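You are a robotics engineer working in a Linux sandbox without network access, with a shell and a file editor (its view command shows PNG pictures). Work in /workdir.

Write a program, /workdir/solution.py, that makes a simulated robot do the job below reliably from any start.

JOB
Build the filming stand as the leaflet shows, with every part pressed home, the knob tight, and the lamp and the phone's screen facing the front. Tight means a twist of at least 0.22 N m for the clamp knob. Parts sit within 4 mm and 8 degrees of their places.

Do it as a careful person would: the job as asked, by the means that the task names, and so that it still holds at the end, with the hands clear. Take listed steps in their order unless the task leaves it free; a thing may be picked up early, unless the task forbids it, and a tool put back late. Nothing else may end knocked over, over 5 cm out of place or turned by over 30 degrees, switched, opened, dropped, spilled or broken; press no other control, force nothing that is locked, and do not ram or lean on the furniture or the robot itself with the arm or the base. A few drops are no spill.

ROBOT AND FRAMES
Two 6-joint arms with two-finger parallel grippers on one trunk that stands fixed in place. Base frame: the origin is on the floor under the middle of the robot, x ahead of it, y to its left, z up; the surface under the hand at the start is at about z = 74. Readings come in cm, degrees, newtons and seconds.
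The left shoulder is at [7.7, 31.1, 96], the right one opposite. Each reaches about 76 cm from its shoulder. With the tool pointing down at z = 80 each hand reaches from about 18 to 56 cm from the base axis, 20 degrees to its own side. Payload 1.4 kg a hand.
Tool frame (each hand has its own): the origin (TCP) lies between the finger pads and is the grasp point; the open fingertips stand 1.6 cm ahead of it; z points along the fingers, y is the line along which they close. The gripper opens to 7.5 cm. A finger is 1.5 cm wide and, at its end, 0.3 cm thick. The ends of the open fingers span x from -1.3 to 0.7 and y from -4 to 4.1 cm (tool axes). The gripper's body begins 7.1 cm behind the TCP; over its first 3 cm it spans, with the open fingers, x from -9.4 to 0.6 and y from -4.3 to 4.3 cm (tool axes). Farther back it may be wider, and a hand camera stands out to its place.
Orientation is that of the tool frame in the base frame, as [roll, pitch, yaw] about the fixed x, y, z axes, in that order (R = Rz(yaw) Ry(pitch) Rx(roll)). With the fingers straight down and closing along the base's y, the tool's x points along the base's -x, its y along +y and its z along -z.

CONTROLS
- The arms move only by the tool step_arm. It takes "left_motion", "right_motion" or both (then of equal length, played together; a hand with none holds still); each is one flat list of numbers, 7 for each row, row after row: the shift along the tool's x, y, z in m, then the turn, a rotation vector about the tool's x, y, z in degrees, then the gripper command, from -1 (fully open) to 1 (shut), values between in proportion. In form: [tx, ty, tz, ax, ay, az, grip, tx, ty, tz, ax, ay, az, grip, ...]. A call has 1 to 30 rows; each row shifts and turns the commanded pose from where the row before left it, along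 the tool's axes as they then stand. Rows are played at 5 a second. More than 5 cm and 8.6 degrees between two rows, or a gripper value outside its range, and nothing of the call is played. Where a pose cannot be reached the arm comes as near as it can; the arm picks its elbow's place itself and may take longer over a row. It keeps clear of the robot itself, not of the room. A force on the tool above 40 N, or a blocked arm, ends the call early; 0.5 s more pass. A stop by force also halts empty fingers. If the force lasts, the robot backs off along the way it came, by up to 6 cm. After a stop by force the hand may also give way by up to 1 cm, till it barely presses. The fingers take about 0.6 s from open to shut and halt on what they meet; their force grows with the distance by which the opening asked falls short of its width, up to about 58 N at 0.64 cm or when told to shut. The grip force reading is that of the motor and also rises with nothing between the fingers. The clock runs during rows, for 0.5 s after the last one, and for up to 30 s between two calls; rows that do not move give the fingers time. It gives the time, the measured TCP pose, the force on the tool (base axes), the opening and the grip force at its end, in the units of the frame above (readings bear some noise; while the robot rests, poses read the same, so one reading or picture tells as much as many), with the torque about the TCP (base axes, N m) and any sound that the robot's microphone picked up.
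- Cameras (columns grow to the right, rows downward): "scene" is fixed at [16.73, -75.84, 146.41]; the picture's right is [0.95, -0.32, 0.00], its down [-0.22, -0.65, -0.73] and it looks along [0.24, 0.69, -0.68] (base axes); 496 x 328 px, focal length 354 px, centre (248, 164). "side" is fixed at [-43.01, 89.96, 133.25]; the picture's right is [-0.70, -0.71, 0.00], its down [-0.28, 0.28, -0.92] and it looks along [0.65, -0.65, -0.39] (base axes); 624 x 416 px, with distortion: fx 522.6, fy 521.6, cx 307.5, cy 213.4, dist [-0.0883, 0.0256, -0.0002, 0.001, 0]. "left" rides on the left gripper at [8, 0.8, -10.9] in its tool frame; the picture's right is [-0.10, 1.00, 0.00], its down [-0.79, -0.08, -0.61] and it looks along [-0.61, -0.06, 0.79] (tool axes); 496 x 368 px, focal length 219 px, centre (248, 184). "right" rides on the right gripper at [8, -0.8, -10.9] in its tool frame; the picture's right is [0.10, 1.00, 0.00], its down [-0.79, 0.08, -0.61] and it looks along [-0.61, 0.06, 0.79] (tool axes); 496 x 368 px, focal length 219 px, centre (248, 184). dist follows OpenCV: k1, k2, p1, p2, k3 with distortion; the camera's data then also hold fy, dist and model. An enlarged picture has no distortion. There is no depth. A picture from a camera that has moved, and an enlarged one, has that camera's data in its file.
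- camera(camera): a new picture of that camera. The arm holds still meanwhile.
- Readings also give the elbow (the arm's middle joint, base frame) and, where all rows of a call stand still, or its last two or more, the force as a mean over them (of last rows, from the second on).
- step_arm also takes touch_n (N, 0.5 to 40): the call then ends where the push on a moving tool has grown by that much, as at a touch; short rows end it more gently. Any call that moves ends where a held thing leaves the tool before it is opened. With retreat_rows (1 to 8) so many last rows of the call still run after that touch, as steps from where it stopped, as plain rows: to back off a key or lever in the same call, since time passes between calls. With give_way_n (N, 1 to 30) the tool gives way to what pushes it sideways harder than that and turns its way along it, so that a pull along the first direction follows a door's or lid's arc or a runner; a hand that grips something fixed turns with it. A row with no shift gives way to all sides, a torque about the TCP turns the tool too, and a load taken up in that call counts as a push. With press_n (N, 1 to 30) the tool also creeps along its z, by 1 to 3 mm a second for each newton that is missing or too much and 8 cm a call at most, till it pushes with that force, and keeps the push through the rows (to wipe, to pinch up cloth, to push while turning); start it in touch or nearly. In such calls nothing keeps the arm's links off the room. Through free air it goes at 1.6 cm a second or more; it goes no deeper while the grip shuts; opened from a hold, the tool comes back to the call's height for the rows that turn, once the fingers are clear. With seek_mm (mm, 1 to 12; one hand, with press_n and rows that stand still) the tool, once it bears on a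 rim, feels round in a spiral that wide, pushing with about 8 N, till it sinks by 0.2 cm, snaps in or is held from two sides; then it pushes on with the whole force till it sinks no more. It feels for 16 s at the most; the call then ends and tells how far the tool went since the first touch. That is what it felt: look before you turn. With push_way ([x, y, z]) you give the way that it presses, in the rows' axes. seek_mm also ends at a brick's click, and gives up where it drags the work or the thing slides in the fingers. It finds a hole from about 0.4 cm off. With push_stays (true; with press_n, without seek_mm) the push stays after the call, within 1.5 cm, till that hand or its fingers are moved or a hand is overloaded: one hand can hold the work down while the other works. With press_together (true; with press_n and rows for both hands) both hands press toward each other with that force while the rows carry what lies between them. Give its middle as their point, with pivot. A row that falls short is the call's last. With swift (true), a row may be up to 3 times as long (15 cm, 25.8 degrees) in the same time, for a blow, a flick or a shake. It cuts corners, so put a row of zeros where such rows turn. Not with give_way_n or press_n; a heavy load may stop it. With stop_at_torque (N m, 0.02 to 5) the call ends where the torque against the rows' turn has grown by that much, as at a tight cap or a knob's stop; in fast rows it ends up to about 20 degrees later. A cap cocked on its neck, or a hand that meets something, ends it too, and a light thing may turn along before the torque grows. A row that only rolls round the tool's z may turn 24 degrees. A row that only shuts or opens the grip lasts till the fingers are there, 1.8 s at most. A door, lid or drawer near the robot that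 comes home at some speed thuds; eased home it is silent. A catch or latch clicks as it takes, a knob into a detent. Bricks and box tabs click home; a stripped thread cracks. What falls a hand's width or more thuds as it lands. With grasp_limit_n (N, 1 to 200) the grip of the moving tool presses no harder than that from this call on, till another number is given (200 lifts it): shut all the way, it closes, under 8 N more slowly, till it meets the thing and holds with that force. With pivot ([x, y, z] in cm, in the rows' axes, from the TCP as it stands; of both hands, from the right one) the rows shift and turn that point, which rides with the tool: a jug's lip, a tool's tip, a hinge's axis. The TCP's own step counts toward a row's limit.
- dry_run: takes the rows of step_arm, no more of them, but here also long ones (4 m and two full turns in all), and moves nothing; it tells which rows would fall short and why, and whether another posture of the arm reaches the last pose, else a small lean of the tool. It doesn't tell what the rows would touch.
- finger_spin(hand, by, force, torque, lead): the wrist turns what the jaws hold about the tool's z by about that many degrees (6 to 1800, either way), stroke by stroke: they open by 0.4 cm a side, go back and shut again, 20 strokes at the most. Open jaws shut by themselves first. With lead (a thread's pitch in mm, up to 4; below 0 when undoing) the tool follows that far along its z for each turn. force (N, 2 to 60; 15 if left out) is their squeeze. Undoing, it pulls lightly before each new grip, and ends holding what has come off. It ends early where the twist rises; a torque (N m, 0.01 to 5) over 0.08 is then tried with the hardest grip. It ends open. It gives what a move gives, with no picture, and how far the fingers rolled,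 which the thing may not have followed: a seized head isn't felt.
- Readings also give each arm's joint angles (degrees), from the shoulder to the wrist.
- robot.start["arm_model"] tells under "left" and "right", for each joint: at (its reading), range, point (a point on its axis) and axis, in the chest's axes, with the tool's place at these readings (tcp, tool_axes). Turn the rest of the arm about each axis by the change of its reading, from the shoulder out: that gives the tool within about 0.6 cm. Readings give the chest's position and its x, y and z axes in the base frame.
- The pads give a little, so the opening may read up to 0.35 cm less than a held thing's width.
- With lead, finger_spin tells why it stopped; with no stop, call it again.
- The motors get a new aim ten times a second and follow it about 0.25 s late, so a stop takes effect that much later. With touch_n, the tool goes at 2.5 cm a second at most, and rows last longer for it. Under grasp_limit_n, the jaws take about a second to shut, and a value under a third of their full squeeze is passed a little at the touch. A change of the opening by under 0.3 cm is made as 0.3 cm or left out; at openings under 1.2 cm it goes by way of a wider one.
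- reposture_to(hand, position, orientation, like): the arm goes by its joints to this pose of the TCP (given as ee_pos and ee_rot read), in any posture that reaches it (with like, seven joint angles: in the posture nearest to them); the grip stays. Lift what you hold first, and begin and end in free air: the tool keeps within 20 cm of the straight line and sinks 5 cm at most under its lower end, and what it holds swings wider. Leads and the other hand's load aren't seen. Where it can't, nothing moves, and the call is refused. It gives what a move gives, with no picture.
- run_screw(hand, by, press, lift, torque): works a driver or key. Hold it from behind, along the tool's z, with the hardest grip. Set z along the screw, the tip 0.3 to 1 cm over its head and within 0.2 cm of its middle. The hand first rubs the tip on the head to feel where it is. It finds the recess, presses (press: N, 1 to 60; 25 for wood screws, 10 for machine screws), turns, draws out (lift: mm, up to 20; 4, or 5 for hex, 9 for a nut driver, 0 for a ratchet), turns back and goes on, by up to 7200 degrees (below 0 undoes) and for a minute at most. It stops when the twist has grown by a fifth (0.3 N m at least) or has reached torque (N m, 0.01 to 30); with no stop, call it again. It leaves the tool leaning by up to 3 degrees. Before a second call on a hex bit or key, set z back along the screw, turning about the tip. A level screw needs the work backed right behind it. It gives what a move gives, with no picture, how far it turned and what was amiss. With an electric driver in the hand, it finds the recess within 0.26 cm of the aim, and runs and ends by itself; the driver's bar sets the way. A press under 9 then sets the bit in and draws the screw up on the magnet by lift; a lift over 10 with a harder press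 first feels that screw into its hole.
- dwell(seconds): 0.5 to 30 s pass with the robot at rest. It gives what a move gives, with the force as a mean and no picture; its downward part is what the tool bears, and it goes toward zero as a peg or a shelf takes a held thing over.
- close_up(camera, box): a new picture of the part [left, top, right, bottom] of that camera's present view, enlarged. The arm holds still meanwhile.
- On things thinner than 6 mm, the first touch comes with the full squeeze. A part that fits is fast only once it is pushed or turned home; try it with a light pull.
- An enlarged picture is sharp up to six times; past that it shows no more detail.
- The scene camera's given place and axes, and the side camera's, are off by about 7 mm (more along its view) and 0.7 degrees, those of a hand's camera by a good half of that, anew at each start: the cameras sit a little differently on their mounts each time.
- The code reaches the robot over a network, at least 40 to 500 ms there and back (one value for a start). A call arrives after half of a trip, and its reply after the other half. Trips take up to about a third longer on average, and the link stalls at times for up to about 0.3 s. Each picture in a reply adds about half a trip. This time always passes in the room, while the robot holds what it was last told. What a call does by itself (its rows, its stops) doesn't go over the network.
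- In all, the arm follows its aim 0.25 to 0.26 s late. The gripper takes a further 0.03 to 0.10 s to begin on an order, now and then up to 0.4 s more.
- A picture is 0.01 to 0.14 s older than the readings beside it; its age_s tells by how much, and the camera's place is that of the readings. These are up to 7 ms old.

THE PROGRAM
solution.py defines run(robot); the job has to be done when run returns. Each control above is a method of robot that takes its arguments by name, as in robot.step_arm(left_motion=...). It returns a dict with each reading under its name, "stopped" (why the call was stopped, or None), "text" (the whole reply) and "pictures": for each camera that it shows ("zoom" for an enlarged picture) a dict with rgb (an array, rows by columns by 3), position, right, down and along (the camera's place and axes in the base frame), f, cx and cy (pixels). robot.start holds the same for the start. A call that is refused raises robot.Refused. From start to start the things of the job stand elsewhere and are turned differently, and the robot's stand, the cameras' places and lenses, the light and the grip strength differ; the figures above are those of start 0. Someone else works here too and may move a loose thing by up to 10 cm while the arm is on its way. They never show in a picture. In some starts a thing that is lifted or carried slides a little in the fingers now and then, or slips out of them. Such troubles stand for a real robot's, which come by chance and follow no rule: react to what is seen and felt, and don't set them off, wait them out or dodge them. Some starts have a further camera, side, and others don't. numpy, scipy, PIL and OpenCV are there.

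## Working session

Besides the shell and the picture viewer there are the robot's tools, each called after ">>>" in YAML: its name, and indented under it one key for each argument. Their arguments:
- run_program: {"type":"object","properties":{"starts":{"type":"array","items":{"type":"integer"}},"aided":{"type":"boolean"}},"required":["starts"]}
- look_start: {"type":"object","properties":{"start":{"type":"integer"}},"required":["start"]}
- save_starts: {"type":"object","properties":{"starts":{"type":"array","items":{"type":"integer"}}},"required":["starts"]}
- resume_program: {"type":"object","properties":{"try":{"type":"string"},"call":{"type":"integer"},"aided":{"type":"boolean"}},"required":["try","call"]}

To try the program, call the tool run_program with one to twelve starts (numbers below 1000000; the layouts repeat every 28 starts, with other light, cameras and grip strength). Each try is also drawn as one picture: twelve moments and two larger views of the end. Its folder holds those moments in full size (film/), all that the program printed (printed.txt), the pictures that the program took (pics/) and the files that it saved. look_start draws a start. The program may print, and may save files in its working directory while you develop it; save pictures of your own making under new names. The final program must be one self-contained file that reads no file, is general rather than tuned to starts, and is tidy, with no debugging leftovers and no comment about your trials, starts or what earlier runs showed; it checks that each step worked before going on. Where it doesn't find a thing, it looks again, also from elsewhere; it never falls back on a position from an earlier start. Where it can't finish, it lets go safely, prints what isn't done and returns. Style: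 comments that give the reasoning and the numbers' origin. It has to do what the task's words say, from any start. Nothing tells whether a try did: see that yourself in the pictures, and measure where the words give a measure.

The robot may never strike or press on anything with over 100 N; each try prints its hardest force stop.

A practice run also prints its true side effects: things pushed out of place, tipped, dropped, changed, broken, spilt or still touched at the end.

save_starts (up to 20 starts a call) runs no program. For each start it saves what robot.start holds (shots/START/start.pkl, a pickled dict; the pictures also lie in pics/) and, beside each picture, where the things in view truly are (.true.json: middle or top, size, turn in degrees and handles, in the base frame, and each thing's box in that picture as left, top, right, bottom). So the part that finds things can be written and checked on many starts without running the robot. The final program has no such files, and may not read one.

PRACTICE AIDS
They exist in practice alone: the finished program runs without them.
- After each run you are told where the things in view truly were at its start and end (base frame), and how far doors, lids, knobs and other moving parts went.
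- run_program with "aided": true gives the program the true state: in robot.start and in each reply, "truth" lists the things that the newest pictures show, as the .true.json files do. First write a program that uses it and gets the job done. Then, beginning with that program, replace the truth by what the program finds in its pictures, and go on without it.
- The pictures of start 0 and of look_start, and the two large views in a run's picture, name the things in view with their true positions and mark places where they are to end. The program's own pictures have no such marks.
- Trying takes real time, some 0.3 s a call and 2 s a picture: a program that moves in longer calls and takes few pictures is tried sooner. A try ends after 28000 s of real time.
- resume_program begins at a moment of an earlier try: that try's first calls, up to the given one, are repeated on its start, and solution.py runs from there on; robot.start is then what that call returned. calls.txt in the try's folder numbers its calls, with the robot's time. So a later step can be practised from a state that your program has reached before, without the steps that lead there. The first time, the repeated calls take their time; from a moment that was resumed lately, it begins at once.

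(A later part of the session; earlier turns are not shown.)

```bash
cd /workdir; cat src/h_plan.py
```

```text
from g_bench import *

# --------------------------------------------------------------------------------------
# Choosing how to take a thing up, and how to get it from there into a grasp that suits its
# goal: directly, by passing it to the other hand, or by putting it down somewhere handier.
# Costs are plain numbers: about 1 for an easy move, infinite if blocked or out of reach.
# --------------------------------------------------------------------------------------
BACK, STAND_OFF = 3.5, 9.0  # a hand comes in and leaves along its fingers from this far: at the table, at the other hand
REGRASP, PASS, PUT = 2.5, 1.5, 5.0
SKEWS = np.array([40, 10, 46, 0.9, 0.9])  # how far a pinch may be off square, in degrees and cm; pads hold to some 45 degrees


class Holds:
    """Tool poses in a thing's frame, each with the width that it grips and a cost."""

    def __init__(self, poses, widths, costs):
        self.poses, self.widths, self.costs = np.array(poses), np.array(widths), np.array(costs, float)

    def __getitem__(self, index):
        return Holds(self.poses[index], self.widths[index], self.costs[index])

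    def __len__(self):
        return len(self.poses)

    def costing(self, costs):
        return Holds(self.poses, self.widths, costs)

    def varied(self, count, kind):
        """Indices of the cheapest few that are unlike each other."""
        order, chosen = np.argsort(self.costs)[:np.isfinite(self.costs).sum()], []
        marks = apply(self.poses, np.array([(0, 0, 0), (0, 0, -4), (3, 0, 0)]))
        while len(order) and len(chosen) < count:
            chosen.append(order[0])
            twins = apply(kind.symmetries, marks[order[0]])
            order = order[np.linalg.norm(marks[order, None] - twins, axis=-1).max(2).min(1) > 0.9]
        return np.array(chosen, int)


@functools.lru_cache(None)
def all_holds(kind):
    """The holds at which only the pads touch a thing."""
    found = []
    for (middle, axis, width, cost), way, angle in itertools.product(kind.grips, (1, -1), range(0, 360, 5)):
        G = shift(*middle) @ swing(Y, way * axis) @ turn(Y, angle) @ shift(z=-PAD)
        points = apply(G @ np.array([shift(z=z) for z in (0.2, -1, -2.5)]), hand_points(width + 0.3))
        if (kind.body.distance(points) - HAND[:, 3]).min() > 0:
            found.append((G, width, cost))
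    return Holds(*zip(*found))


def skewed(squares, skews):
    """Tool poses turned about the middle of their pads and shifted in the pads' plane."""
    motions = np.tile(np.eye(4), (len(skews), 1, 1))
    motions[:, :3, :3], motions[:, (0, 2), 3] = rotations(np.radians(skews[:, :3])), skews[:, 3:] + (0, PAD)
    return squares @ motions @ shift(z=-PAD)


def pinches(kind, poses):
    """These poses centred on what lies between the pads, and the slope at which that falls away from the fingertips."""
    x, y, z = np.moveaxis(apply(inv(poses), kind.skin), -1, 0)
    low, high, inner_low, inner_high = (sign * np.where((np.abs(x) < 0.6) & (z < tip), sign * y, -9).max(1)
                                        for tip in (1.35, 0.85) for sign in (-1, 1))
    centred = poses.copy()
    centred[:, :3, 3] += poses[:, :3, 1] * ((low + high) / 2)[:, None]
    slope = np.where((high - low > 0.8) & (high - low < 6.6), np.maximum(inner_low - low, high - inner_high) / 0.5, 9)
    return Holds(centred, np.clip(high - low + 0.1, 0, WIDEST), np.zeros(len(poses))), slope


class Goal:
    """A pose in a parent frame, reached from above.

    The thing enters its parent depth above the pose, after passing over a stud of some height.
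    It may be let go up to short above the pose. finish: "press", "turn", or "slide" for
    what slides home by its own weight. "slot" is for a long thing that goes in corner first.
    """

    def __init__(self, parent, local, depth=0.0, finish=None, short=0.0, stud=0.0):
        self.parent, self.local, self.depth, self.finish = parent, local, depth, finish
        self.short, self.rise = short, depth + stud + 1.2

    @property
    def T(self):
        return self.parent.T @ self.local


class Pick:
    """An arm, its tool's pose in the thing's frame, the width there and the opening to come in with."""

    def __init__(self, cost, arm, grasp, width, opening, ease=0.0, skewed=False):
        self.cost, self.arm, self.grasp, self.width, self.opening = cost, arm, grasp, width, opening
        self.ease, self.skewed = ease, skewed


class Drop:
    """Where an arm's load is to go: a goal, the thing's turn there, how far short it is let go, and its point that leads."""

    def __init__(self, cost, arm, goal, symmetry=np.eye(4), short=0.0, tip=np.zeros(3)):
        self.cost, self.arm, self.goal, self.symmetry, self.short, self.tip = cost, arm, goal, symmetry, short, tip

    @property
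    def T(self):
        return self.goal.T @ self.symmetry

    @property
    def mouth(self):
        return apply(self.T, self.tip) + self.goal.depth * Z

    @property
    def offset(self):
        """From where the leading point is to end, to where it is."""
        return apply(self.arm.load.T, self.tip) - apply(self.T, self.tip)

    def tool_at(self, height):
        """The tool's pose at which its load is this far above its end."""
        return shift(z=height) @ self.T @ inv(self.arm.load.local)


def slant(tools):
    return np.degrees(np.arccos(np.clip(-tools[..., 2, 2], -1, 1)))


def wrist_lever(tools):
    """How far to the side of the TCP the wrist stands."""
    return np.linalg.norm(tools[..., :2, 0] * TOOL[0] + tools[..., :2, 2] * TOOL[1], axis=-1)


def strain(arm, tools, rise=0.0, back=BACK, easy_slant=40):
    """The cost of working at each tool pose: more near the joints' limits, and more aslant."""
    room = leeway(arm.joints(tools, True))
    good = (room > 1) & (slant(tools) < 105)
    for T in (tools[good] @ shift(z=-back), shift(z=rise) @ tools[good]):
        room[good] = np.minimum(room[good], leeway(arm.joints(T, True)))
    return np.where(good & (room > 1), 5 / np.maximum(room, 1) + (slant(tools) / easy_slant) ** 2, np.inf)


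def finite(costs):
    return np.flatnonzero(np.isfinite(costs))


class Planner:
    def __init__(self, bench):
        self.bench, self.arms, self.tried = bench, list(bench.arms.values()), []

    # ---- the cost of one move, for many tool poses at once

    def crowding(self, stations, obstacles):
        """The cost of the hand's nearness to things over some stations (tool poses, openings)."""
        gap = np.full(len(stations[0][0]), 4.0)
        for tools, openings in stations:
            left = np.flatnonzero(gap > 0.05)
            gap[left] = np.minimum(gap[left], self.bench.hand_gaps(tools[left], openings[left], obstacles))
        return np.where(gap > 0.05, 0.25 / (np.abs(gap) + 0.1), np.inf)

    def reach(self, arm, tools, rise, obstacles):
        costs = strain(arm, tools, rise)
        left = finite(costs)
        costs[left[self.bench.arm_gaps(arm, arm.frames(arm.joints(tools[left], True)), obstacles, False) < 1]] = np.inf
        return costs

    def picking(self, arm, tools, widths, obstacles):
        """The costs of taking a thing up, and the openings to come in with."""
        costs, openings = self.reach(arm, tools, 2.5, obstacles), widths.copy()
        left = finite(costs)
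        tools, widths, spares = tools[left], widths[left], np.array([1.2, 0.7, 0.35])
        options = [0.4 / spare + self.crowding([(tools @ shift(z=-back), np.minimum(widths + 2 * spare, WIDEST))
                                                for back in (0, 1.5, BACK)], obstacles) for spare in spares]
        costs[left] += np.min(options, 0) + np.where(np.isfinite(self.crowding([(tools, widths)], obstacles)), 0, np.inf)
        openings[left] = np.minimum(widths + 2 * spares[np.argmin(options, 0)], WIDEST)
        tools, left = tools[np.isfinite(costs[left])], finite(costs)
        costs[left] += self.hemmed_in(tools, obstacles)
        return costs, openings

    def hemmed_in(self, tools, obstacles):
        """The cost of the palm's and the camera's nearness to things, at a pose and on the way up from it.

        They are far from what is being looked at, so they are less surely placed than the fingers.
        """
        palm, things = HAND[HAND[:, 4] == 0], [(shape, T) for shape, T in obstacles if shape is not WORK_BOARD.body]
        stations = [shift(z=up) @ tools @ shift(z=-back) for up, back in ((0, 0), (0, BACK), (3, 0), (3, BACK), (6, BACK), (10, 0))]
        gap = np.min([self.bench.gaps(apply(T, palm[:, :3]), palm[:, 3], things, False) for T in stations], 0)
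        return np.where(gap > 0.05, 8 * np.maximum(1 - gap / 1.3, 0), np.inf)

    def repeating(self, arm, tools):
        """The cost of being like grasps that have been tried before: what has failed once will likely fail again."""
        marks = np.array([(0, 0, 0), (0, 0, -8), (8, 0, -8)])
        return 5 * sum(np.linalg.norm(apply(tools, marks) - apply(T, marks), axis=-1).max(1) < 4 for other, T in self.tried if other is arm)

    def placing(self, arm, tools, widths, goal, obstacles):
        """The costs of bringing a thing down, and how far short of its place it must be let go."""
        costs = self.reach(arm, tools, goal.rise, obstacles)
        left, extra, shorts = finite(costs), np.full(len(tools), np.inf), np.zeros(len(tools))
        for short in np.linspace(0, goal.short, 1 + math.ceil(goal.short)):
            ends = shift(z=short) @ tools[left]
            stations = [(ends @ shift(z=-back), widths[left] + 0.9) for back in (0, 1.5, BACK)]
            stations += [(shift(z=z) @ ends, widths[left]) for z in np.linspace(0, goal.rise - short, 2 + int(goal.rise / 2.5))]
            extra[left], shorts[left] = short + self.crowding(stations, obstacles), short
            left = left[np.isinf(extra[left])]
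        return costs + extra, shorts

    def fitting(self, arm, kind, holds, goal, obstacles):
        """For each hold: the cost of fitting the part with it, the best of its turns, and how far short."""
        tools = (goal.T @ kind.symmetries[:, None] @ holds.poses).reshape(-1, 4, 4)
        costs = strain(arm, tools, goal.rise) + (slant(tools) / 40) ** 2
        # When there are many holds to judge, every fifth of a round thing's turns is enough.
        rank = costs.reshape(kind.turns, -1).argsort(0).argsort(0).ravel()
        left = finite(np.where(rank % (5 if kind.turns > 4 and len(holds) > 30 else 1) == 0, costs, np.inf))
        costs, shorts = np.full((2, len(tools)), np.inf)
        costs[left], shorts[left] = self.placing(arm, tools[left], np.tile(holds.widths, kind.turns)[left], goal, obstacles)
        # With the elbow near its stretch, a slip of some degrees in the hand would put the goal out of reach.
        costs[left] += (np.maximum(60 - arm.joints(shift(z=goal.rise) @ tools[left], True)[:, 2], 0) / 15) ** 2
        costs += (slant(tools) / 40) ** 2 + REGRASP * ((wrist_lever(tools) > 7) & (goal.finish == "press"))
        costs, shorts = costs.reshape(kind.turns, -1), shorts.reshape(kind.turns, -1)
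        # The hand's camera should have the mouth well within its picture, which is 40 degrees to either side.
        sight = np.degrees(np.arccos(unit(inv(holds.poses @ arm.mount)[:, :3, 3])[:, 2]))
        askew = np.abs(holds.poses[:, :3, 1] @ np.array([axis for _, axis, _, _ in kind.grips]).T).max(1) < 0.985
        best, rows = costs.argmin(0), np.arange(len(holds))
        return costs[best, rows] + 3 * np.clip((sight - 25) / 10, 0, 1) + 12 * askew, kind.symmetries[best], shorts[best, rows]

    # ---- from hand to hand

    def clashing(self, gives, takes):
        """For each pair of holds: the cost of the two hands' nearness as one comes in and the other leaves."""
        gap = np.full((len(gives), len(takes)), 4.0)
        gap[gives.poses[:, :3, 2] @ takes.poses[:, :3, 2].T > 0.6] = 0
        for still, moving, table in ((gives, takes, gap), (takes, gives, gap.T)):
            for row, T, width in zip(table, still.poses, still.widths):
                for back in (0, 2, 5):
                    left = np.flatnonzero(row > 0.35)
                    points = apply(inv(T) @ moving.poses[left] @ shift(z=-back), hand_points(np.minimum(moving.widths[left] + 1.6, WIDEST)))
                    row[left] = np.minimum(row[left], self.bench.gaps(points, HAND[:, 3], [(hand_outline(round(width, 1), True), np.eye(4))], False))
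        return np.where(gap > 0.35, 0.6 / np.maximum(gap, 0.35), np.inf)

    def passing(self, giver, kind, gives, takes, count):
        """Poses of a thing between the arms, and the costs of passing it there, by pose, giver's hold and taker's hold."""
        poses = np.tile(np.eye(4), (count, 1, 1))
        turns = unit(RANDOM.normal(size=(count, 4)))
        poses[:, :3, :3] = rotations(unit(turns[:, :3]) * 2 * np.arccos(turns[:, 3:]))
        middles = RANDOM.uniform((27, -24, 84), (48, 6, 102), (count, 3))
        poses[:, :3, 3] = middles - poses[:, :3, :3] @ kind.shape.middle
        a, b = (strain(arm, poses[:, None] @ holds.poses, 0, STAND_OFF, 90)
                for arm, holds in ((giver, gives), (giver.twin, takes)))
        a += (middles[:, 2:] - 84) / 30
        keep = np.isfinite(a.min(1) + b.min(1))
        return poses[keep], a[keep, :, None] + b[keep, None] + self.clashing(gives, takes) + takes.costs + PASS

    def takes(self, arm, kind, goal, obstacles):
        """The holds in which an arm can fit a part best, in all of the part's turns if these are few."""
        holds = all_holds(kind)
        if kind.turns > 4:
            holds = holds[np.abs(holds.poses[:, 1, 1]) > 0.999]
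        holds = holds.costing(holds.costs + self.fitting(arm, kind, holds, goal, obstacles)[0])
        holds = holds[holds.varied(10, kind)]
        turns = kind.symmetries[::1 + kind.turns // 12]
        return Holds((turns[:, None] @ holds.poses).reshape(-1, 4, 4), np.tile(holds.widths, len(turns)), np.tile(holds.costs, len(turns)))

    def values(self, arm, kind, holds, goal, obstacles):
        """What it costs from each hold on to get the part fitted, by this hand or by the other."""
        values = holds.costs + self.fitting(arm, kind, holds, goal, obstacles)[0]
        if values.min(initial=np.inf) > holds.costs.min(initial=np.inf) + PASS + 4:
            some, takes = holds.varied(20, kind), self.takes(arm.twin, kind, goal, obstacles)
            if len(some) and len(takes):
                costs = self.passing(arm, kind, holds[some], takes, 900)[1].min((0, 2), initial=np.inf)
                values[some] = np.minimum(values[some], holds.costs[some] + costs)
        return values

    def meeting(self, giver, goal):
        """The best pose in which to pass the load on toward its goal, and the other hand's pick there."""
        bench, taker, kind, obstacles = self.bench, giver.twin, giver.load.kind, self.bench.obstacles()
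        gives, takes = Holds([inv(giver.load.local)], [giver.width + 0.2], [0]), self.takes(taker, kind, goal, obstacles)
< truncated lines 270-295 >
...000
        # A round thing rolls out from between the fingertips unless they are past its widest.
        steepest = 0.35 if kind.turns > 4 else 0.9
        which, skews = RANDOM.integers(len(plain), size=count), SKEWS * RANDOM.uniform(-1, 1, (count, 5))
        for step in (0.25, 0.2, 0.12, 0.08, 0):
            poses = skewed(plain.poses[which], skews)
            lowest = apply(thing.T @ poses, PALM[0].corners)[..., 2].min(1)
            keep = finite(np.where(lowest > TABLE, strain(arm, thing.T @ poses, 2.5), np.inf))[:1500 if step < 0.25 else 4000]
            holds, slope = pinches(kind, poses[keep])
            keep, holds, slope = keep[slope < 1.7], holds[slope < 1.7], slope[slope < 1.7]
            tools, openings = thing.T @ holds.poses, np.minimum(holds.widths + 1.0, WIDEST)
            own = (kind.body.distance(apply(holds.poses, hand_points(holds.widths + 0.5))) - HAND[:, 3]).min(1, initial=9)
            gap = np.min([self.bench.hand_gaps(tools @ shift(z=-back), openings, obstacles) for back in (0, BACK)], 0)
            holds.costs = 4 + np.abs(skews[keep, :3]) @ (0.12, 0, 0.06) + 6 * (slope / steepest) ** 2
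            faults = np.maximum(0.3 - gap, 0) + np.maximum(-own, 0)
            best = keep[np.argsort(holds.costs + strain(arm, tools, 2.5) + 20 * faults)[:150]]
            if not step or not len(best):
                return holds[(own > 0) & (slope < steepest)]
            children = np.repeat(best, 20)
            which, skews = which[np.r_[best, children]], skews[np.r_[best, children]]
            skews[len(best):] = np.clip(skews[len(best):] + step * SKEWS * RANDOM.normal(size=(len(children), 5)), -SKEWS, SKEWS)

    def pick(self, thing, goal=None):
        """The best way to take a thing up, with an eye to its goal; None if there is no way."""
        kind, options, obstacles = thing.kind, [], self.bench.obstacles(thing)
        for askew, arm in itertools.product((False, True), self.arms):
            if askew and any(option.ease < 7 and not option.skewed for option in options):
                break
            holds = self.skewed_holds(arm, thing, obstacles) if askew else all_holds(kind)
            eases, openings = self.picking(arm, thing.T @ holds.poses, holds.widths, obstacles)
            eases += self.repeating(arm, thing.T @ holds.poses)
            left = finite(eases)
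            left = left[np.argsort((eases + holds.costs)[left])[:150 if askew else None]]
            costs = (eases + holds.costs)[left]
            if goal and len(left):
                values = self.values(arm, kind, holds[left].costing(costs), goal, obstacles)
                costs = np.minimum(values, costs + PUT + 8) if kind.steady else values
            options += [Pick(cost, arm, holds.poses[i], holds.widths[i], openings[i], eases[i], askew)
                        for cost, i in zip(costs, left) if cost < np.inf]
        return min(options, key=lambda option: option.cost, default=None)

    def direct(self, arm, goal):
        """Fitting the load as it is held now."""
        held = Holds([inv(arm.load.local)], [arm.width + 0.2], [0])
        (cost,), (symmetry,), (short,) = self.fitting(arm, arm.load.kind, held, goal, self.bench.obstacles())
        return Drop(cost, arm, goal, symmetry, short)

    def spots(self, kind, rests, obstacles):
        """Poses on the board or just off its ends in which a thing can be put down, and costs: more where it is cramped."""
        board, count = self.bench.board.T, 5000
        poses = np.tile(board, (count, 1, 1))
        poses[:, :3, :3] = rotations(np.outer(RANDOM.uniform(0, 2 * math.pi, count), Z))
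        poses[:, :3, 3] = apply(board, RANDOM.uniform((-54, -17.5, 0), (54, 17.5, 0), (count, 3)))
        poses = poses @ np.array(rests)[RANDOM.integers(len(rests), size=count)]
        x, y, _ = np.abs(apply(inv(board) @ poses, kind.body.corners)).T
        poses[:, 2, 3] += (BOARD - TABLE) * (x.max(0) < 42)
        poses = poses[((x.max(0) < 42) | (x.min(0) > 42.5)) & (x.max(0) < 55) & (y.max(0) < 17.5)]
        standing = [(shape, T) for shape, T in obstacles if shape is not WORK_BOARD.body] + self.bench.reserved
        probes = kind.probes[:60]
        gaps = self.bench.gaps(apply(poses, probes), np.zeros(len(probes)), standing, False)
        return poses[gaps > 1.2], 3 / gaps[gaps > 1.2] - 0.75

    def putting(self, arm, goal=None):
        """Where to put the load down so that it can be taken up again, if there is a goal toward that."""
        bench, kind, obstacles = self.bench, arm.load.kind, self.bench.obstacles()
        grasp, spot = inv(arm.load.local), Goal(bench.room, np.eye(4), short=0.6)
        if not kind.steady:
            return None
        poses, costs = self.spots(kind, kind.steady, obstacles)

        def turns(poses):
            """Of the thing's symmetries, that which has the hand most upright."""
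            return kind.symmetries[(poses[:, 2, :3] @ (kind.symmetries @ grasp)[:, :3, 2].T).argmin(1)]

        costs += strain(arm, poses @ turns(poses) @ grasp, spot.rise) + np.linalg.norm(poses[:, :3, 3] - arm.T[:3, 3], axis=1) / 60
        order = np.argsort(costs)[:min(900, np.isfinite(costs).sum())]
        poses, costs, later = poses[order], costs[order], []
        for taker in self.arms:
            for rest in kind.steady:
                holds = all_holds(kind)
                tools = shift(60, 0, TABLE) @ rest @ holds.poses
                holds = holds.costing(holds.costs + self.crowding([(tools, np.minimum(holds.widths + 1.1, WIDEST))], []))
                holds = holds[finite(np.where(slant(tools) < 35, holds.costs, np.inf))]
                holds = holds.costing(self.values(taker, kind, holds, goal, obstacles) if goal and len(holds) else holds.costs)
                holds = holds[holds.varied(8, kind)]
                later += [(taker, S @ G, width, cost + np.where(poses[:, 2, :3] @ rest[2, :3] > 0.99, strain(taker, poses @ S @ G, 2.5), np.inf), cost)
                          for G, width, cost in zip(holds.poses, holds.widths, holds.costs) for S in kind.symmetries[::1 + kind.turns // 6]]
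        if not later or not len(poses):
            return None
        hopes = np.array([hope for _, _, _, hope, _ in later])
        order = np.argsort(costs + hopes.min(0))[:250]
        poses, costs, hopes = poses[order], costs[order], hopes[:, order]
        placing, shorts = self.placing(arm, poses @ turns(poses) @ grasp, np.full(len(poses), arm.width + 0.2), spot, obstacles)
        costs += placing + 4 * shorts
        onward, ranks = np.full(len(poses), np.inf), hopes.argsort(0).argsort(0)
        for (taker, G, width, hope, cost), hope, rank in zip(later, hopes, ranks):
            left = finite(np.where(rank < 4, costs + hope, np.inf))
            picks = self.picking(taker, poses[left] @ G, np.full(len(left), width), obstacles + bench.reserved)[0]
            onward[left] = np.minimum(onward[left], picks + cost)
        best = (costs + onward).argmin()
        if np.isfinite(costs[best] + onward[best]):
            return Drop(onward[best] + PUT, arm, Goal(bench.room, poses[best]), turns(poses)[best], shorts[best])

    def lowering(self, arm):
        """For a load that cannot be put down steadily: the pose on the table from which it has least far to tip."""
        kind, obstacles, spot = arm.load.kind, self.bench.obstacles(), Goal(self.bench.room, np.eye(4), short=0.6)
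        poses, costs = self.spots(kind, [kind.resting(down) for down in RANDOM.normal(size=(300, 3))], obstacles)
        placing, shorts = self.placing(arm, poses @ inv(arm.load.local), np.full(len(poses), arm.width + 0.2), spot, obstacles)
        costs += placing + 3 * apply(poses, kind.shape.middle[None])[:, 0, 2]
        if np.isfinite(costs).any():
            return Drop(costs.min(), arm, Goal(self.bench.room, poses[costs.argmin()]), short=shorts[costs.argmin()])

    def pressing(self, thing):
        """The grasp on a seated part that bends the soft wrist least under a push."""
        holds, options = all_holds(thing.kind), []
        for arm in self.arms:
            costs, openings = self.picking(arm, thing.T @ holds.poses, holds.widths, self.bench.obstacles(thing))
            costs += wrist_lever(thing.T @ holds.poses) / 1.5 + np.linalg.norm(apply(holds.poses, PAD * Z[None])[:, 0, :2], axis=1)
            options += [Pick(costs[i], arm, holds.poses[i], holds.widths[i], openings[i]) for i in finite(costs)]
        if not options:
            raise Trouble(f"no way to press the {thing.name} home")
        return min(options, key=lambda option: option.cost)

    def stroke(self, knob):
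        """The arm that can turn the knob furthest in one go, and its tool's poses round the knob, clockwise."""
        options = []
        for arm, lean in itertools.product(self.arms, (0, 10, -10, 20, -20)):
            circle = np.array([turn(Z, -angle) for angle in range(0, 720, 6)]) @ shift(z=1.3) @ turn(Y, 180 + lean) @ shift(z=-PAD)
            ends = np.flatnonzero(np.r_[True, strain(arm, knob.T @ circle, 1.0) > 1.5, True])
            k = np.diff(ends).argmax()
            options.append((np.diff(ends)[k] - abs(lean), arm, circle[ends[k]:ends[k + 1] - 1]))
        _, arm, poses = max(options, key=lambda option: option[0])
        if len(poses) < 6:
            raise Trouble("no hand can turn the knob")
        return arm, poses

    # ---- the base

    def base_path(self, base):
        """A way to slide the base to a good site, past the blocks and past as many parts as may be.

        There it faces the robot, within 40 cm of the left arm's foot, which can then turn the knob with
        an upright hand. Returns the base's poses, or None if it is well enough where it is, and the
        parts that have to be moved out of its way.
        """
        bench, count = self.bench, 3000
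        start = np.r_[apply(base.T, (*SOCKET, 0))[:2], heading(base.T[:, 0])]
        sites = RANDOM.uniform((33, 7, -96), (47, 24, -84), (count, 3))
        sites[0] = start[0], start[1], (start[2] + 270) % 360 - 270
        far = np.linalg.norm(sites[:, :2] - foot("left")[:2], axis=1)
        cost = ((sites[:, 0] - 38) / 5) ** 2 + ((sites[:, 1] - 13) / 4) ** 2 + ((sites[:, 2] + 90) / 5) ** 2 + 3 * np.maximum(far - 39, 0)
        sites[:, 2] += 360 * np.round((start[2] - sites[:, 2] + RANDOM.uniform(-25, 25, count)) / 360)
        vias = start + (sites - start) * RANDOM.random((count, 3)) + RANDOM.normal(size=(count, 3)) * (4, 4, 0)
        vias[0], cost[0] = start, cost[0] - 1.5
        cost += (np.linalg.norm((vias - start)[:, :2], axis=1) + np.linalg.norm((sites - vias)[:, :2], axis=1)) / 15
        states = np.concatenate([np.linspace(start + 0 * vias, vias, 13), np.linspace(vias, sites, 13)[1:]]).swapaxes(0, 1)
        paths = np.tile(np.eye(4), (count * 25, 1, 1))
        paths[:, :3, :3] = rotations(np.outer(np.radians(states[..., 2]), Z))
        paths[:, :3, 3] = np.c_[states[..., :2].reshape(-1, 2), np.full(len(paths), BOARD)]
        paths = paths.reshape(count, 25, 4, 4) @ shift(*-np.array(SOCKET))
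        # It may hang over the board's edge by 2 cm at the site and 4 cm on its way.
        overhang = (np.abs(apply(inv(bench.board.T) @ paths, BASE.body.corners[:8:2])[..., :2]) - (42, 17.5)).max((2, 3))
        cost += 20 * np.maximum(overhang[:, -1] - 2, 0) + 20 * np.maximum(overhang.max(1) - max(4, overhang[0, 0]), 0)
        best = np.argsort(cost)[:400]
        paths, cost, swept = paths[best], cost[best], {}
        for thing in bench.things:
            if thing.kind not in (BASE, WORK_BOARD):
                gaps = (np.abs(apply(inv(paths) @ thing.T, thing.kind.probes[:70])[..., :2]) - (10, 7)).max(-1).min(-1)
                lack = np.maximum(np.clip(gaps[:, 0] - 0.2, 0.1, 1.2) - gaps.min(1), np.where(best == 0, 0.8, 2) - gaps[:, -1])
                if thing.kind.steady and thing.kind.grips:
                    swept[thing] = lack > 0
                    cost += 1.2 * swept[thing]
                else:
                    cost += 20 * np.maximum(lack, 0)
        k = cost.argmin()
        return paths[k] if best[k] else None, [thing for thing in swept if swept[thing][k]]

    def dragging(self, base, path):
        """The grasp that takes the base furthest along a path at the least strain, and that part of the path."""
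        holds, obstacles, options = all_holds(BASE), self.bench.obstacles(base), []
        # The pads creep up the socket meanwhile, so they take a new hold after 18 cm or 90 degrees.
        path = path[np.cumsum([max(np.divide(apart(A, B), (18, 90))) for A, B in zip([path[0], *path], path)]) < 1]
        for arm in self.arms:
            costs, openings = self.picking(arm, base.T @ holds.poses, holds.widths, obstacles)
            costs += self.repeating(arm, base.T @ holds.poses) / 2
            left = finite(costs)
            for i, strains in zip(left, strain(arm, path[:, None] @ holds.poses[left], 1.0).T):
                far = int(np.argmax(np.r_[strains, np.inf] > 4))
                cost = costs[i] + np.max(strains[:far], initial=0) + 3 * (far < len(path)) + 8 * (1 - far / len(path))
                options.append((Pick(cost, arm, holds.poses[i], holds.widths[i], openings[i]), far))
        for pick, far in sorted(options, key=lambda option: option[0].cost):
            if far > 1 and self.bench.hand_gaps(path[:far] @ pick.grasp, pick.width + 1.2, obstacles).min() > 0.5:
                return pick, path[:far]
        raise Trouble("no grasp to slide the base with")


def leaflet(base, placed):
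    """The leaflet's steps in their order: each part's kind and its goal. placed: the parts already on."""
    yield REMOTE, Goal(base, shift(*FRAME, 1.2), 0.6, "slide", 0.5)
    yield COLUMN, Goal(base, shift(*SOCKET, 1.2), 2.2, "press")
    column = placed[COLUMN]
    for k, (kind, direction) in enumerate(((SHORT_ARM, 180), (LONG_ARM, 0), (MEDIUM_ARM, -90))):
        # The column has a collar up to 2.6 cm, a shaft up to 13.8 and a stud of 1.8; sleeves are 1.8 cm high, hubs 2.
        z, squared = 2.6 + 3.8 * k, nearest(column, base.T)
        yield SLEEVE, Goal(column, squared @ shift(z=z), 13.8 - z, "slide", max(0, 9 - z), 1.8)
        yield kind, Goal(column, squared @ shift(z=z + 1.8) @ turn(Z, direction), 12.0 - z, "slide", max(0, 7 - z), 1.8)
    yield KNOB, Goal(column, shift(z=14.0), 1.6, "turn")
    for kind, arm, length in ((CRADLE, MEDIUM_ARM, 8.0), (LAMP, LONG_ARM, 11.5), (MICROPHONE, SHORT_ARM, 7.5)):
        facing = 90 * round(heading((inv(placed[arm].T) @ base.T)[:, 0]) / 90)
        yield kind, Goal(placed[arm], shift(length, 0, 0.6) @ turn(Z, facing), 1.4, "press")
    yield PHONE, Goal(placed[CRADLE], nearest(placed[CRADLE], base.T) @ shift(z=1.75), 1.65, "slot")
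    yield WINDSCREEN, Goal(placed[MICROPHONE], shift(z=3.28), 2.82, "press")


def nearest(thing, T):
    """The symmetry of a thing that turns it most like a pose."""
    return min(thing.kind.symmetries, key=lambda S: apart(thing.T @ S, T)[1])
```

```bash
cd /workdir; cat src/f_arm.py; cat dev/aid.py; cat s4; cat l2; cat l3
```

```text
from e_belief import *

# --------------------------------------------------------------------------------------
# One arm. Its joints are springs with dry friction, so it is commanded joint by joint: a
# moving joint is led by its friction, and a force is asked for as a stretch of the springs.
# The figures are per joint, measured by moving the arm to and fro and pressing on the table.
# --------------------------------------------------------------------------------------
FRICTION = np.array([0.38, 0.38, 0.38, 0.6, 0.62, 0.6])  # degrees of stretch at which an unloaded joint slips
STIFFNESS = np.radians([80, 80, 80, 10, 10, 10])         # N m for each degree of stretch
FLEX = np.array([0, 0.05, 0.02, 0.5, 0.7, 0.45])         # unread degrees for each N m of load
BACKLASH = np.array([0.16, 0.06, 0.02, 0.045, 0.05, 0.04])
WOBBLE = np.eye(6) * 0.1 ** 2                            # what these leave unexplained
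WIDEST, FULL_GRIP = 7.5, 200                             # the widest opening; the limit that lifts all limits


class Trouble(Exception):
    """A step did not go as planned."""


def camera_pose(picture):
    u, _, v = np.linalg.svd(np.array([picture["right"], picture["down"], picture["along"]]).T)
    return pose(u @ v, picture["position"])


class Link:
    """The robot, with an ear for catches: they snap as they take, and pop as they let go."""

    def __init__(self, robot):
        self.robot, self.start, self.Refused, self.open_catches = robot, robot.start, robot.Refused, 0

    def call(self, control, **arguments):
        reply = getattr(self.robot, control)(**arguments)
        heard = str(reply.get("heard"))
        self.open_catches += heard.count("pop") - heard.count("snap")
        return reply


class Arm:
    """Also the frame of its tool. Joint angles are always those that the motors read."""

    def __init__(self, robot, side, room):
        self.robot, self.side, self.belief = robot, side, room.belief
        self.offsets = self.belief.add(np.diag([0.45, 0.5, 0.45, 2.3, 1.9, 2.5]) ** 2)
        self.flex = self.belief.add(np.diag(0.3 * FLEX + 0.01) ** 2)
        self.wobble = self.belief.add(WOBBLE)
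        self.root = Frame(room, shift(*foot(side)) @ turn(Y, -0.7), spread(1.0, 0.3, 0.4, 0.4, 0.6, 0.1))
        self.load, self.opening, self.slack = None, WIDEST, np.zeros(6)
        self.q = inverse(self._read_pose(robot.start), side)
        self.take(robot.start)
        self.mount = inv(self._read_pose(robot.start)) @ camera_pose(robot.start["pictures"][side])
        self.eye = Frame(self, self.mount, spread(0.4, 0.3, 0.45, 0.3, 0.3, 0.3))
        self.aim = None  # the commanded joint angles, while they are known
        self.twin = None  # the other arm

    # ---- where the arm truly is

    def _weight(self, q):
        return gravity_torques(chain(q, self.side), self.load.kind.mass if self.load else 0.0)

    def _error(self, q):
        x = self.belief.x
        return x[self.offsets] + x[self.wobble] + (FLEX + x[self.flex]) * self._weight(q) - self.slack

    def frames(self, q):
        return self.root.T @ shift(*-foot(self.side)) @ chain(q + self._error(q), self.side)

    def joints(self, T, rough=False):
        """The readings at which the tool truly has this pose (or each of many)."""
        q = inverse(shift(*foot(self.side)) @ inv(self.root.T) @ T, self.side)
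        return q - (self.belief.x[self.offsets] if rough else self._error(q))

    @property
    def T(self):
        key = self.q.tobytes(), self.slack.tobytes(), self.belief.x[:self.root.slot.stop].tobytes(), self.load
        if getattr(self, "_key", None) != key:
            self._key, self._frames = key, self.frames(self.q)
        return self._frames[6]

    def jacobian(self, point):
        H, J = self.root.jacobian(point), joint_twists(self.frames(self.q), point)
        H[:, self.offsets], H[:, self.wobble], H[:, self.flex] = J, J, J * self._weight(self.q)
        return H

    # ---- readings

    def _read_pose(self, reply):
        return euler_pose(reply[self.side + "_ee_pos"], reply[self.side + "_ee_rot"])

    def take(self, reply, way=()):
        self.reply, self.width = reply, reply[self.side + "_width"]
        self.moved_to(self._read_pose(reply), way)

    def moved_to(self, read_pose, way=()):
        """Note new readings; the way there tells on which side of its backlash each joint lies."""
        q = inverse(read_pose, self.side)
        self.slack = np.clip(self.slack + q - self.q, -BACKLASH, BACKLASH)
        for passed in way:
            self.slack = np.where(np.abs(q - passed) > 0.8, BACKLASH * np.sign(q - passed), self.slack)
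        self.belief.fade(self.wobble, math.exp(-norm(q - self.q) / 40), WOBBLE)
        self.q = q

    # ---- commands

    def resync(self):
        """Make the command known again, and free of any push, by commanding the pose that is read."""
        T = forward(self.rest(self.q), self.side)
        try:
            self.take(self.robot.call("reposture_to", hand=self.side, position=T[:3, 3].tolist(), orientation=euler_angles(T).tolist()))
            self.aim = inverse(T, self.side)
        except self.robot.Refused:
            self.aim = self.rest(self.q)

    def rest(self, q, force=(0, 0, 0)):
        """The command under which the arm stays at q, bears its load and exerts a force at the TCP."""
        frames = chain(q, self.side)
        weight = 9.81 * self.load.kind.mass if self.load else 0.0
        return q + torques(frames, frames[..., 6, :3, 3], np.asarray(force) + weight * Z) / STIFFNESS

    def friction(self, q):
        """The stretch that keeps each joint sliding; it grows by an eighth of the joint's load."""
        return FRICTION + np.abs(self._weight(q)) / 8 / STIFFNESS

    def play(self, aims, **options):
        """Command these joint angles, one row each. False if the robot stopped short."""
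        if self.aim is None:
            self.resync()
        poses = forward(np.vstack([self.aim, aims]), self.side)
        steps = []
        for A, B in zip(poses, poses[1:]):
            far, angle = apart(A, B)
            between_rows = slide(A, B, max(1, math.ceil(max(far / 4.8, angle / 8.3))))
            steps += list(inv(between_rows[:-1]) @ between_rows[1:])
        grip = 1 - 2 * self.opening / WIDEST
        rows = [[*D[:3, 3] / 100, *np.degrees(rotvec(D[:3, :3])), grip] for D in steps]
        way = [self.q] + list(aims[:-3])
        for first in range(0, len(rows), 30):
            reply = self.robot.call("step_arm", **{self.side + "_motion": np.ravel(rows[first:first + 30]).tolist()}, **options)
            self.take(reply, way if first + 30 >= len(rows) else ())
            short = reply["stopped"] or any("out of reach" in key for key in reply)
            self.aim = None if short else np.array(aims[-1])
            if reply["stopped"]:
                # A stop resets the commands of both arms.
                self.twin.aim = None
            if self.load and self.width < 0.4:
                self.aim = None
                raise Trouble(f"the {self.load.name} slipped out of the hand")
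            if short:
                return False
        return True

    def follow(self, way, speed=1.0, force=(0, 0, 0), **options):
        """Go through joint waypoints, easing in and out; at speed 1 a row is 3.5 cm or 6 degrees."""
        way = np.vstack([self.q, way])
        poses = forward(way, self.side)
        lengths = [max(far / 3.5, angle / 6, np.abs(b - a).max() / 6) + 1e-6
                   for a, b, A, B in zip(way, way[1:], poses, poses[1:]) for far, angle in [apart(A, B)]]
        marks, stops = np.r_[0, np.cumsum(lengths)], [0.0]
        while stops[-1] < marks[-1]:
            done = stops[-1]
            stops.append(done + min(speed, 0.25 + 0.6 * done, 0.08 + 0.4 * (marks[-1] - done)))
        Q = np.array([np.interp(stops, marks, joint) for joint in way.T]).T
        # A joint is led only while it has further to go than its shortest slip.
        pace = np.diff(Q, axis=0)
        lead = self.friction(Q[1:]) * np.sign(pace) * (np.abs(pace) > 0.01) * (np.ptp(Q, axis=0) > 0.25)
        return self.play(self.rest(Q[1:], force) + lead, **options)

    def line(self, T, speed=0.4, **options):
        """Take the tool to a pose on a straight line."""
        return self.follow(self.joints(slide(self.T, T, 1 + int(apart(self.T, T)[0]))[1:]), speed, **options)

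    def settle(self, T, point, allowed, tries=6):
        """Bring the tool to a pose. allowed: the covariance of a harmless error about the point.

        A joint slips by no less than 0.3 degrees and stops some 0.12 degrees from its aim, so
        each try moves only those few joints that promise the smallest error.
        """
        weights = inv(np.linalg.cholesky(allowed))
        boost = np.zeros(6)
        for _ in range(tries + 1):
            error = weights @ lever(point - self.T[:3, 3]) @ between(self.T, T)
            if norm(error) < 1 or _ == tries:
                break
            J = weights @ joint_twists(self.frames(self.q), point)
            best = norm(error) ** 2, np.zeros(6)
            for chosen in map(np.array, itertools.product((0, 1), repeat=6)):
                step = np.linalg.solve((J * chosen).T @ (J * chosen) + 0.01 * np.eye(6), (J * chosen).T @ error)
                step = np.sign(step) * np.maximum(np.abs(step), 0.3) * chosen
                left = norm(J @ step - error) ** 2 + ((0.12 * J * chosen) ** 2).sum()
                best = min(best, (left, step), key=lambda option: option[0])
            step, before = best[1], self.q
            if not step.any():
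                break
            self.play([self.rest(self.q + step) + np.sign(step) * (self.friction(self.q) + boost)] * 2)
            boost = np.where((step != 0) & (np.abs(self.q - before) < 0.1), boost + 0.22, 0)
        if norm(error) > 4:
            # So large a miss tells that the command is not what it is thought to be.
            self.aim = None
        return norm(error)

    def grip(self, opening, limit=FULL_GRIP):
        """Work the fingers, and wait until they are there or bear on something, with a force up to the limit."""
        self.opening, before = float(np.clip(opening, 0, WIDEST)), np.inf
        for _ in range(6):
            self.play([self.rest(self.q)], grasp_limit_n=limit)
            force = self.reply[self.side + "_gripper_force"]
            bearing = self.width > self.opening and (force > 20 or force > limit / 2 and self.width > before - 0.1)
            if bearing or abs(self.width - self.opening) < 0.3:
                break
            before = self.width
"""logging hooks"""
from harness import *
import k_job,builtins
from k_job import Job,Scout,wrist_lever
sl=lambda T:round(math.degrees(math.acos(np.clip(-T[2,2],-1,1))))
def wrap(cls,name,before=None,after=None):
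    f=getattr(cls,name)
    def g(self,*a,**k):
        if before: before(self,*a,**k)
        r=f(self,*a,**k)
        if after: after(self,r,*a,**k)
        return r
    setattr(cls,name,g)
def hooks(robot):
    now=lambda j=0:f"[{robot.n} t={robot.last['t']:.0f} cpu={time.process_time():.0f}]"
    wrap(Job,'grasp',lambda j,th,p:log(now(j),'GRASP',th.name,p.arm.side,f'cost {p.cost:.1f} slant {sl(th.T@p.grasp)}','skew'*p.skewed,'at',th.middle.round(1),'grip',p.grasp[:3,3]),
         lambda j,r,th,p:log('  width',p.arm.width,'want',p.width,'off',between(th.T@p.grasp,p.arm.T)*DEG))
    wrap(Job,'take',None,lambda j,r,th,p:log('  in hand',between(inv(p.grasp),th.local)*DEG))
    st=lambda tag:(lambda j,r,p:log(' ',now(j),tag,'off',between(p.T,p.arm.load.T)*DEG,'h %.2f'%p.offset[2]))
    wrap(k_job.Planner,'direct',None,lambda p,r,arm,g:log('  direct %.1f'%r.cost))
    wrap(Job,'sink',None,st('sink'))
    def hov(j,r,p,*a,**k): j._h=p.offset
    wrap(Job,'hover',None,hov)
    def tapped(j,r,p,aside,*a):
        d=between(p.T,p.arm.load.T)*DEG;log(f'  tap[{j.robot.n}] aim',np.array(aside),'hover',j._h[:2],'land',p.offset[:2],'h %.2f'%(p.offset[2]-p.goal.depth),'rot',d[3:].round(1))
    wrap(Job,'tap',None,tapped)
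    wrap(Job,'enter',lambda j,p:log(now(j),'FIT',p.arm.side,f'cost {p.cost:.1f} slant {sl(p.tool_at(0))} short {p.short:.1f}'))
    wrap(Job,'look_at_seat',None,lambda j,r,arm,th,g:log(' ',now(j),'left high %.2f'%r,truth_of(j.robot,th) or ''))
    wrap(Job,'drag',None,lambda j,r,base,p,path:log(' ',now(j),'dragged off',between(path[-1],base.T)*DEG))
    wrap(Job,'set_down',lambda j,p:log(now(j),'PUT',p.T[:3,3]))
    wrap(Job,'push',None,lambda j,r,arm,**k:log(' ',now(j),'push snap',j.robot.open_catches<=0,'lever %.1f'%wrist_lever(arm.T)))
    wrap(Job,'fit_part',lambda j,k,g,a:(save(j,j.robot,k.name),log(now(j),'STEP',k.name,'afresh'*a)),None)
    wrap(Job,'move_base',lambda j:(save(j,j.robot,'base'),log(now(j),'STEP base')),None)
    wrap(Job,'look_over',lambda j:(save(j,j.robot,'over'),log(now(j),'STEP over')),lambda j,r:log(now(j),'WRONG',r,{t.name[:5]:round(t.local[2,3]-g.local[2,3],2) for t,g in j.done.values()}))
    wrap(Search,'adopt',None,lambda s,r,k,res,*a:log('  adopt',k.name,f'{res.score:.2f}','clear'*int(res.clear),r.middle.round(1),'tilt %d'%sl(r.T@turn(X,180)),len(s.clues),'views'))
    wrap(Search,'collect',None,lambda s,r,*a:log(' ',now(),'collected; missing',[k.name for k in r]))
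    wrap(Scout,'look_for',None,lambda s,r,th,*a:r.score>.12 or log('  notfound',th.name,f'{r.score:.2f}'))
    wrap(Scout,'take_stock',lambda s,a,b:save((s,a,b),robot,'stock'))
    wrap(Scout,'seek',lambda s,th:log(now(),'SEEK',th.name))
    def pr(*a):
        builtins.print(*a);log(now(),'SAYS',*a)
        if sys.exc_info()[0] and sys.exc_info()[0] is not Trouble: log(traceback.format_exc())
    k_job.print=sys.modules['j_scout'].print=pr
def stop(*a): raise SystemExit
def main(robot,survey_only=False):
    try:
        r=resumed(robot)
        if r:
            hooks(r[0]);j=r[1];k_job.Job=lambda robot:(setattr(k_job,'Job',Job),j)[1]
            j.scout.survey=lambda:None
            if j.built: j.move_base=lambda:None
            k_job.run(r[0])
        else:
            robot=Proxy(robot)
            if survey_only: Scout.take_stock=stop
            hooks(robot);patch();k_job.run(robot)
    except SystemExit: pass
    except Exception: log(traceback.format_exc())
#!/bin/bash
cd /workdir; a=(${@:-41 42 43 45 47 49 50 52 54 56 59 62 68 100 101 102 103 104}); h=$(( (${#a[@]}+1)/2 ))
./py dev/s4.py ${a[@]:0:$h} > /tmp/o1 2>&1 & ./py dev/s4.py ${a[@]:$h} > /tmp/o2 2>&1; wait; cat /tmp/o1 /tmp/o2 | sed "s, 0\.\([0-9][0-9]\), \1,g; s, ;,;,g"
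#!/bin/bash
# l2 start [from-pattern] : condensed log
cd /workdir; d=$(ls -d runs/* | grep "start$1\$" | tail -1); echo $d; awk "/${2:-.}/{f=1} f" $d/log.txt | grep -v "${3:-^  o[0-9]\|settle\|cands\|CHECK\|^    \|aid.py}" | sed 's/  */ /g; s/\[ /[/g; s/ \]/]/g; s/\([[ -]\)0\./\1./g' | cut -c1-${4:-200}
#!/usr/bin/env python3
# l3 run-prefix|start : one line per step
import sys,glob,re
def folders(a):
    g=sorted(glob.glob(f'/workdir/runs/*_start{a}'))
    return g[-1:] if g and not a.startswith('0') and not a.endswith('_') else sorted(glob.glob(f'/workdir/runs/{a}*'))
for a in sys.argv[1:]:
  for d in folders(a):
    out=[d.split('/')[-1]+':']
    taps=0
    for l in open(d+'/log.txt'):
        m=re.match(r'\s*\[(\d+) t=(\d+) cpu=(\d+)\] (STEP|SAYS|SEEK|WRONG|PUT|GRASP|left high|push snap) ?(.*)',l)
        if 'tap[' in l: taps+=1;continue
        if 'Traceback' in l: out.append('TRACEBACK')
        if not m: continue
        if taps: out.append(f't{taps}');taps=0
        n,t,c,k,r=m.groups()
        if k=='STEP': out.append(f'|{r.strip().split()[-1][:6] if "arm" not in r else r[:4]}@{n}')
        elif k=='SAYS': out.append(f'<<{n} {r.replace("Trying again: ","")}>>')
        elif k=='WRONG': out.append('WRONG '+r.split("{")[0])
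        elif k=='GRASP': out.append('L' if ' left ' in r else 'R')
        elif k=='left high': out.append('h'+r.split()[0]) if abs(float(r.split()[0]))>.2 else 0
        elif k=='push snap': out.append('nosnap') if 'False' in r else 0
        else: out.append(k)
    print(' '.join(out),f't={t}')
```

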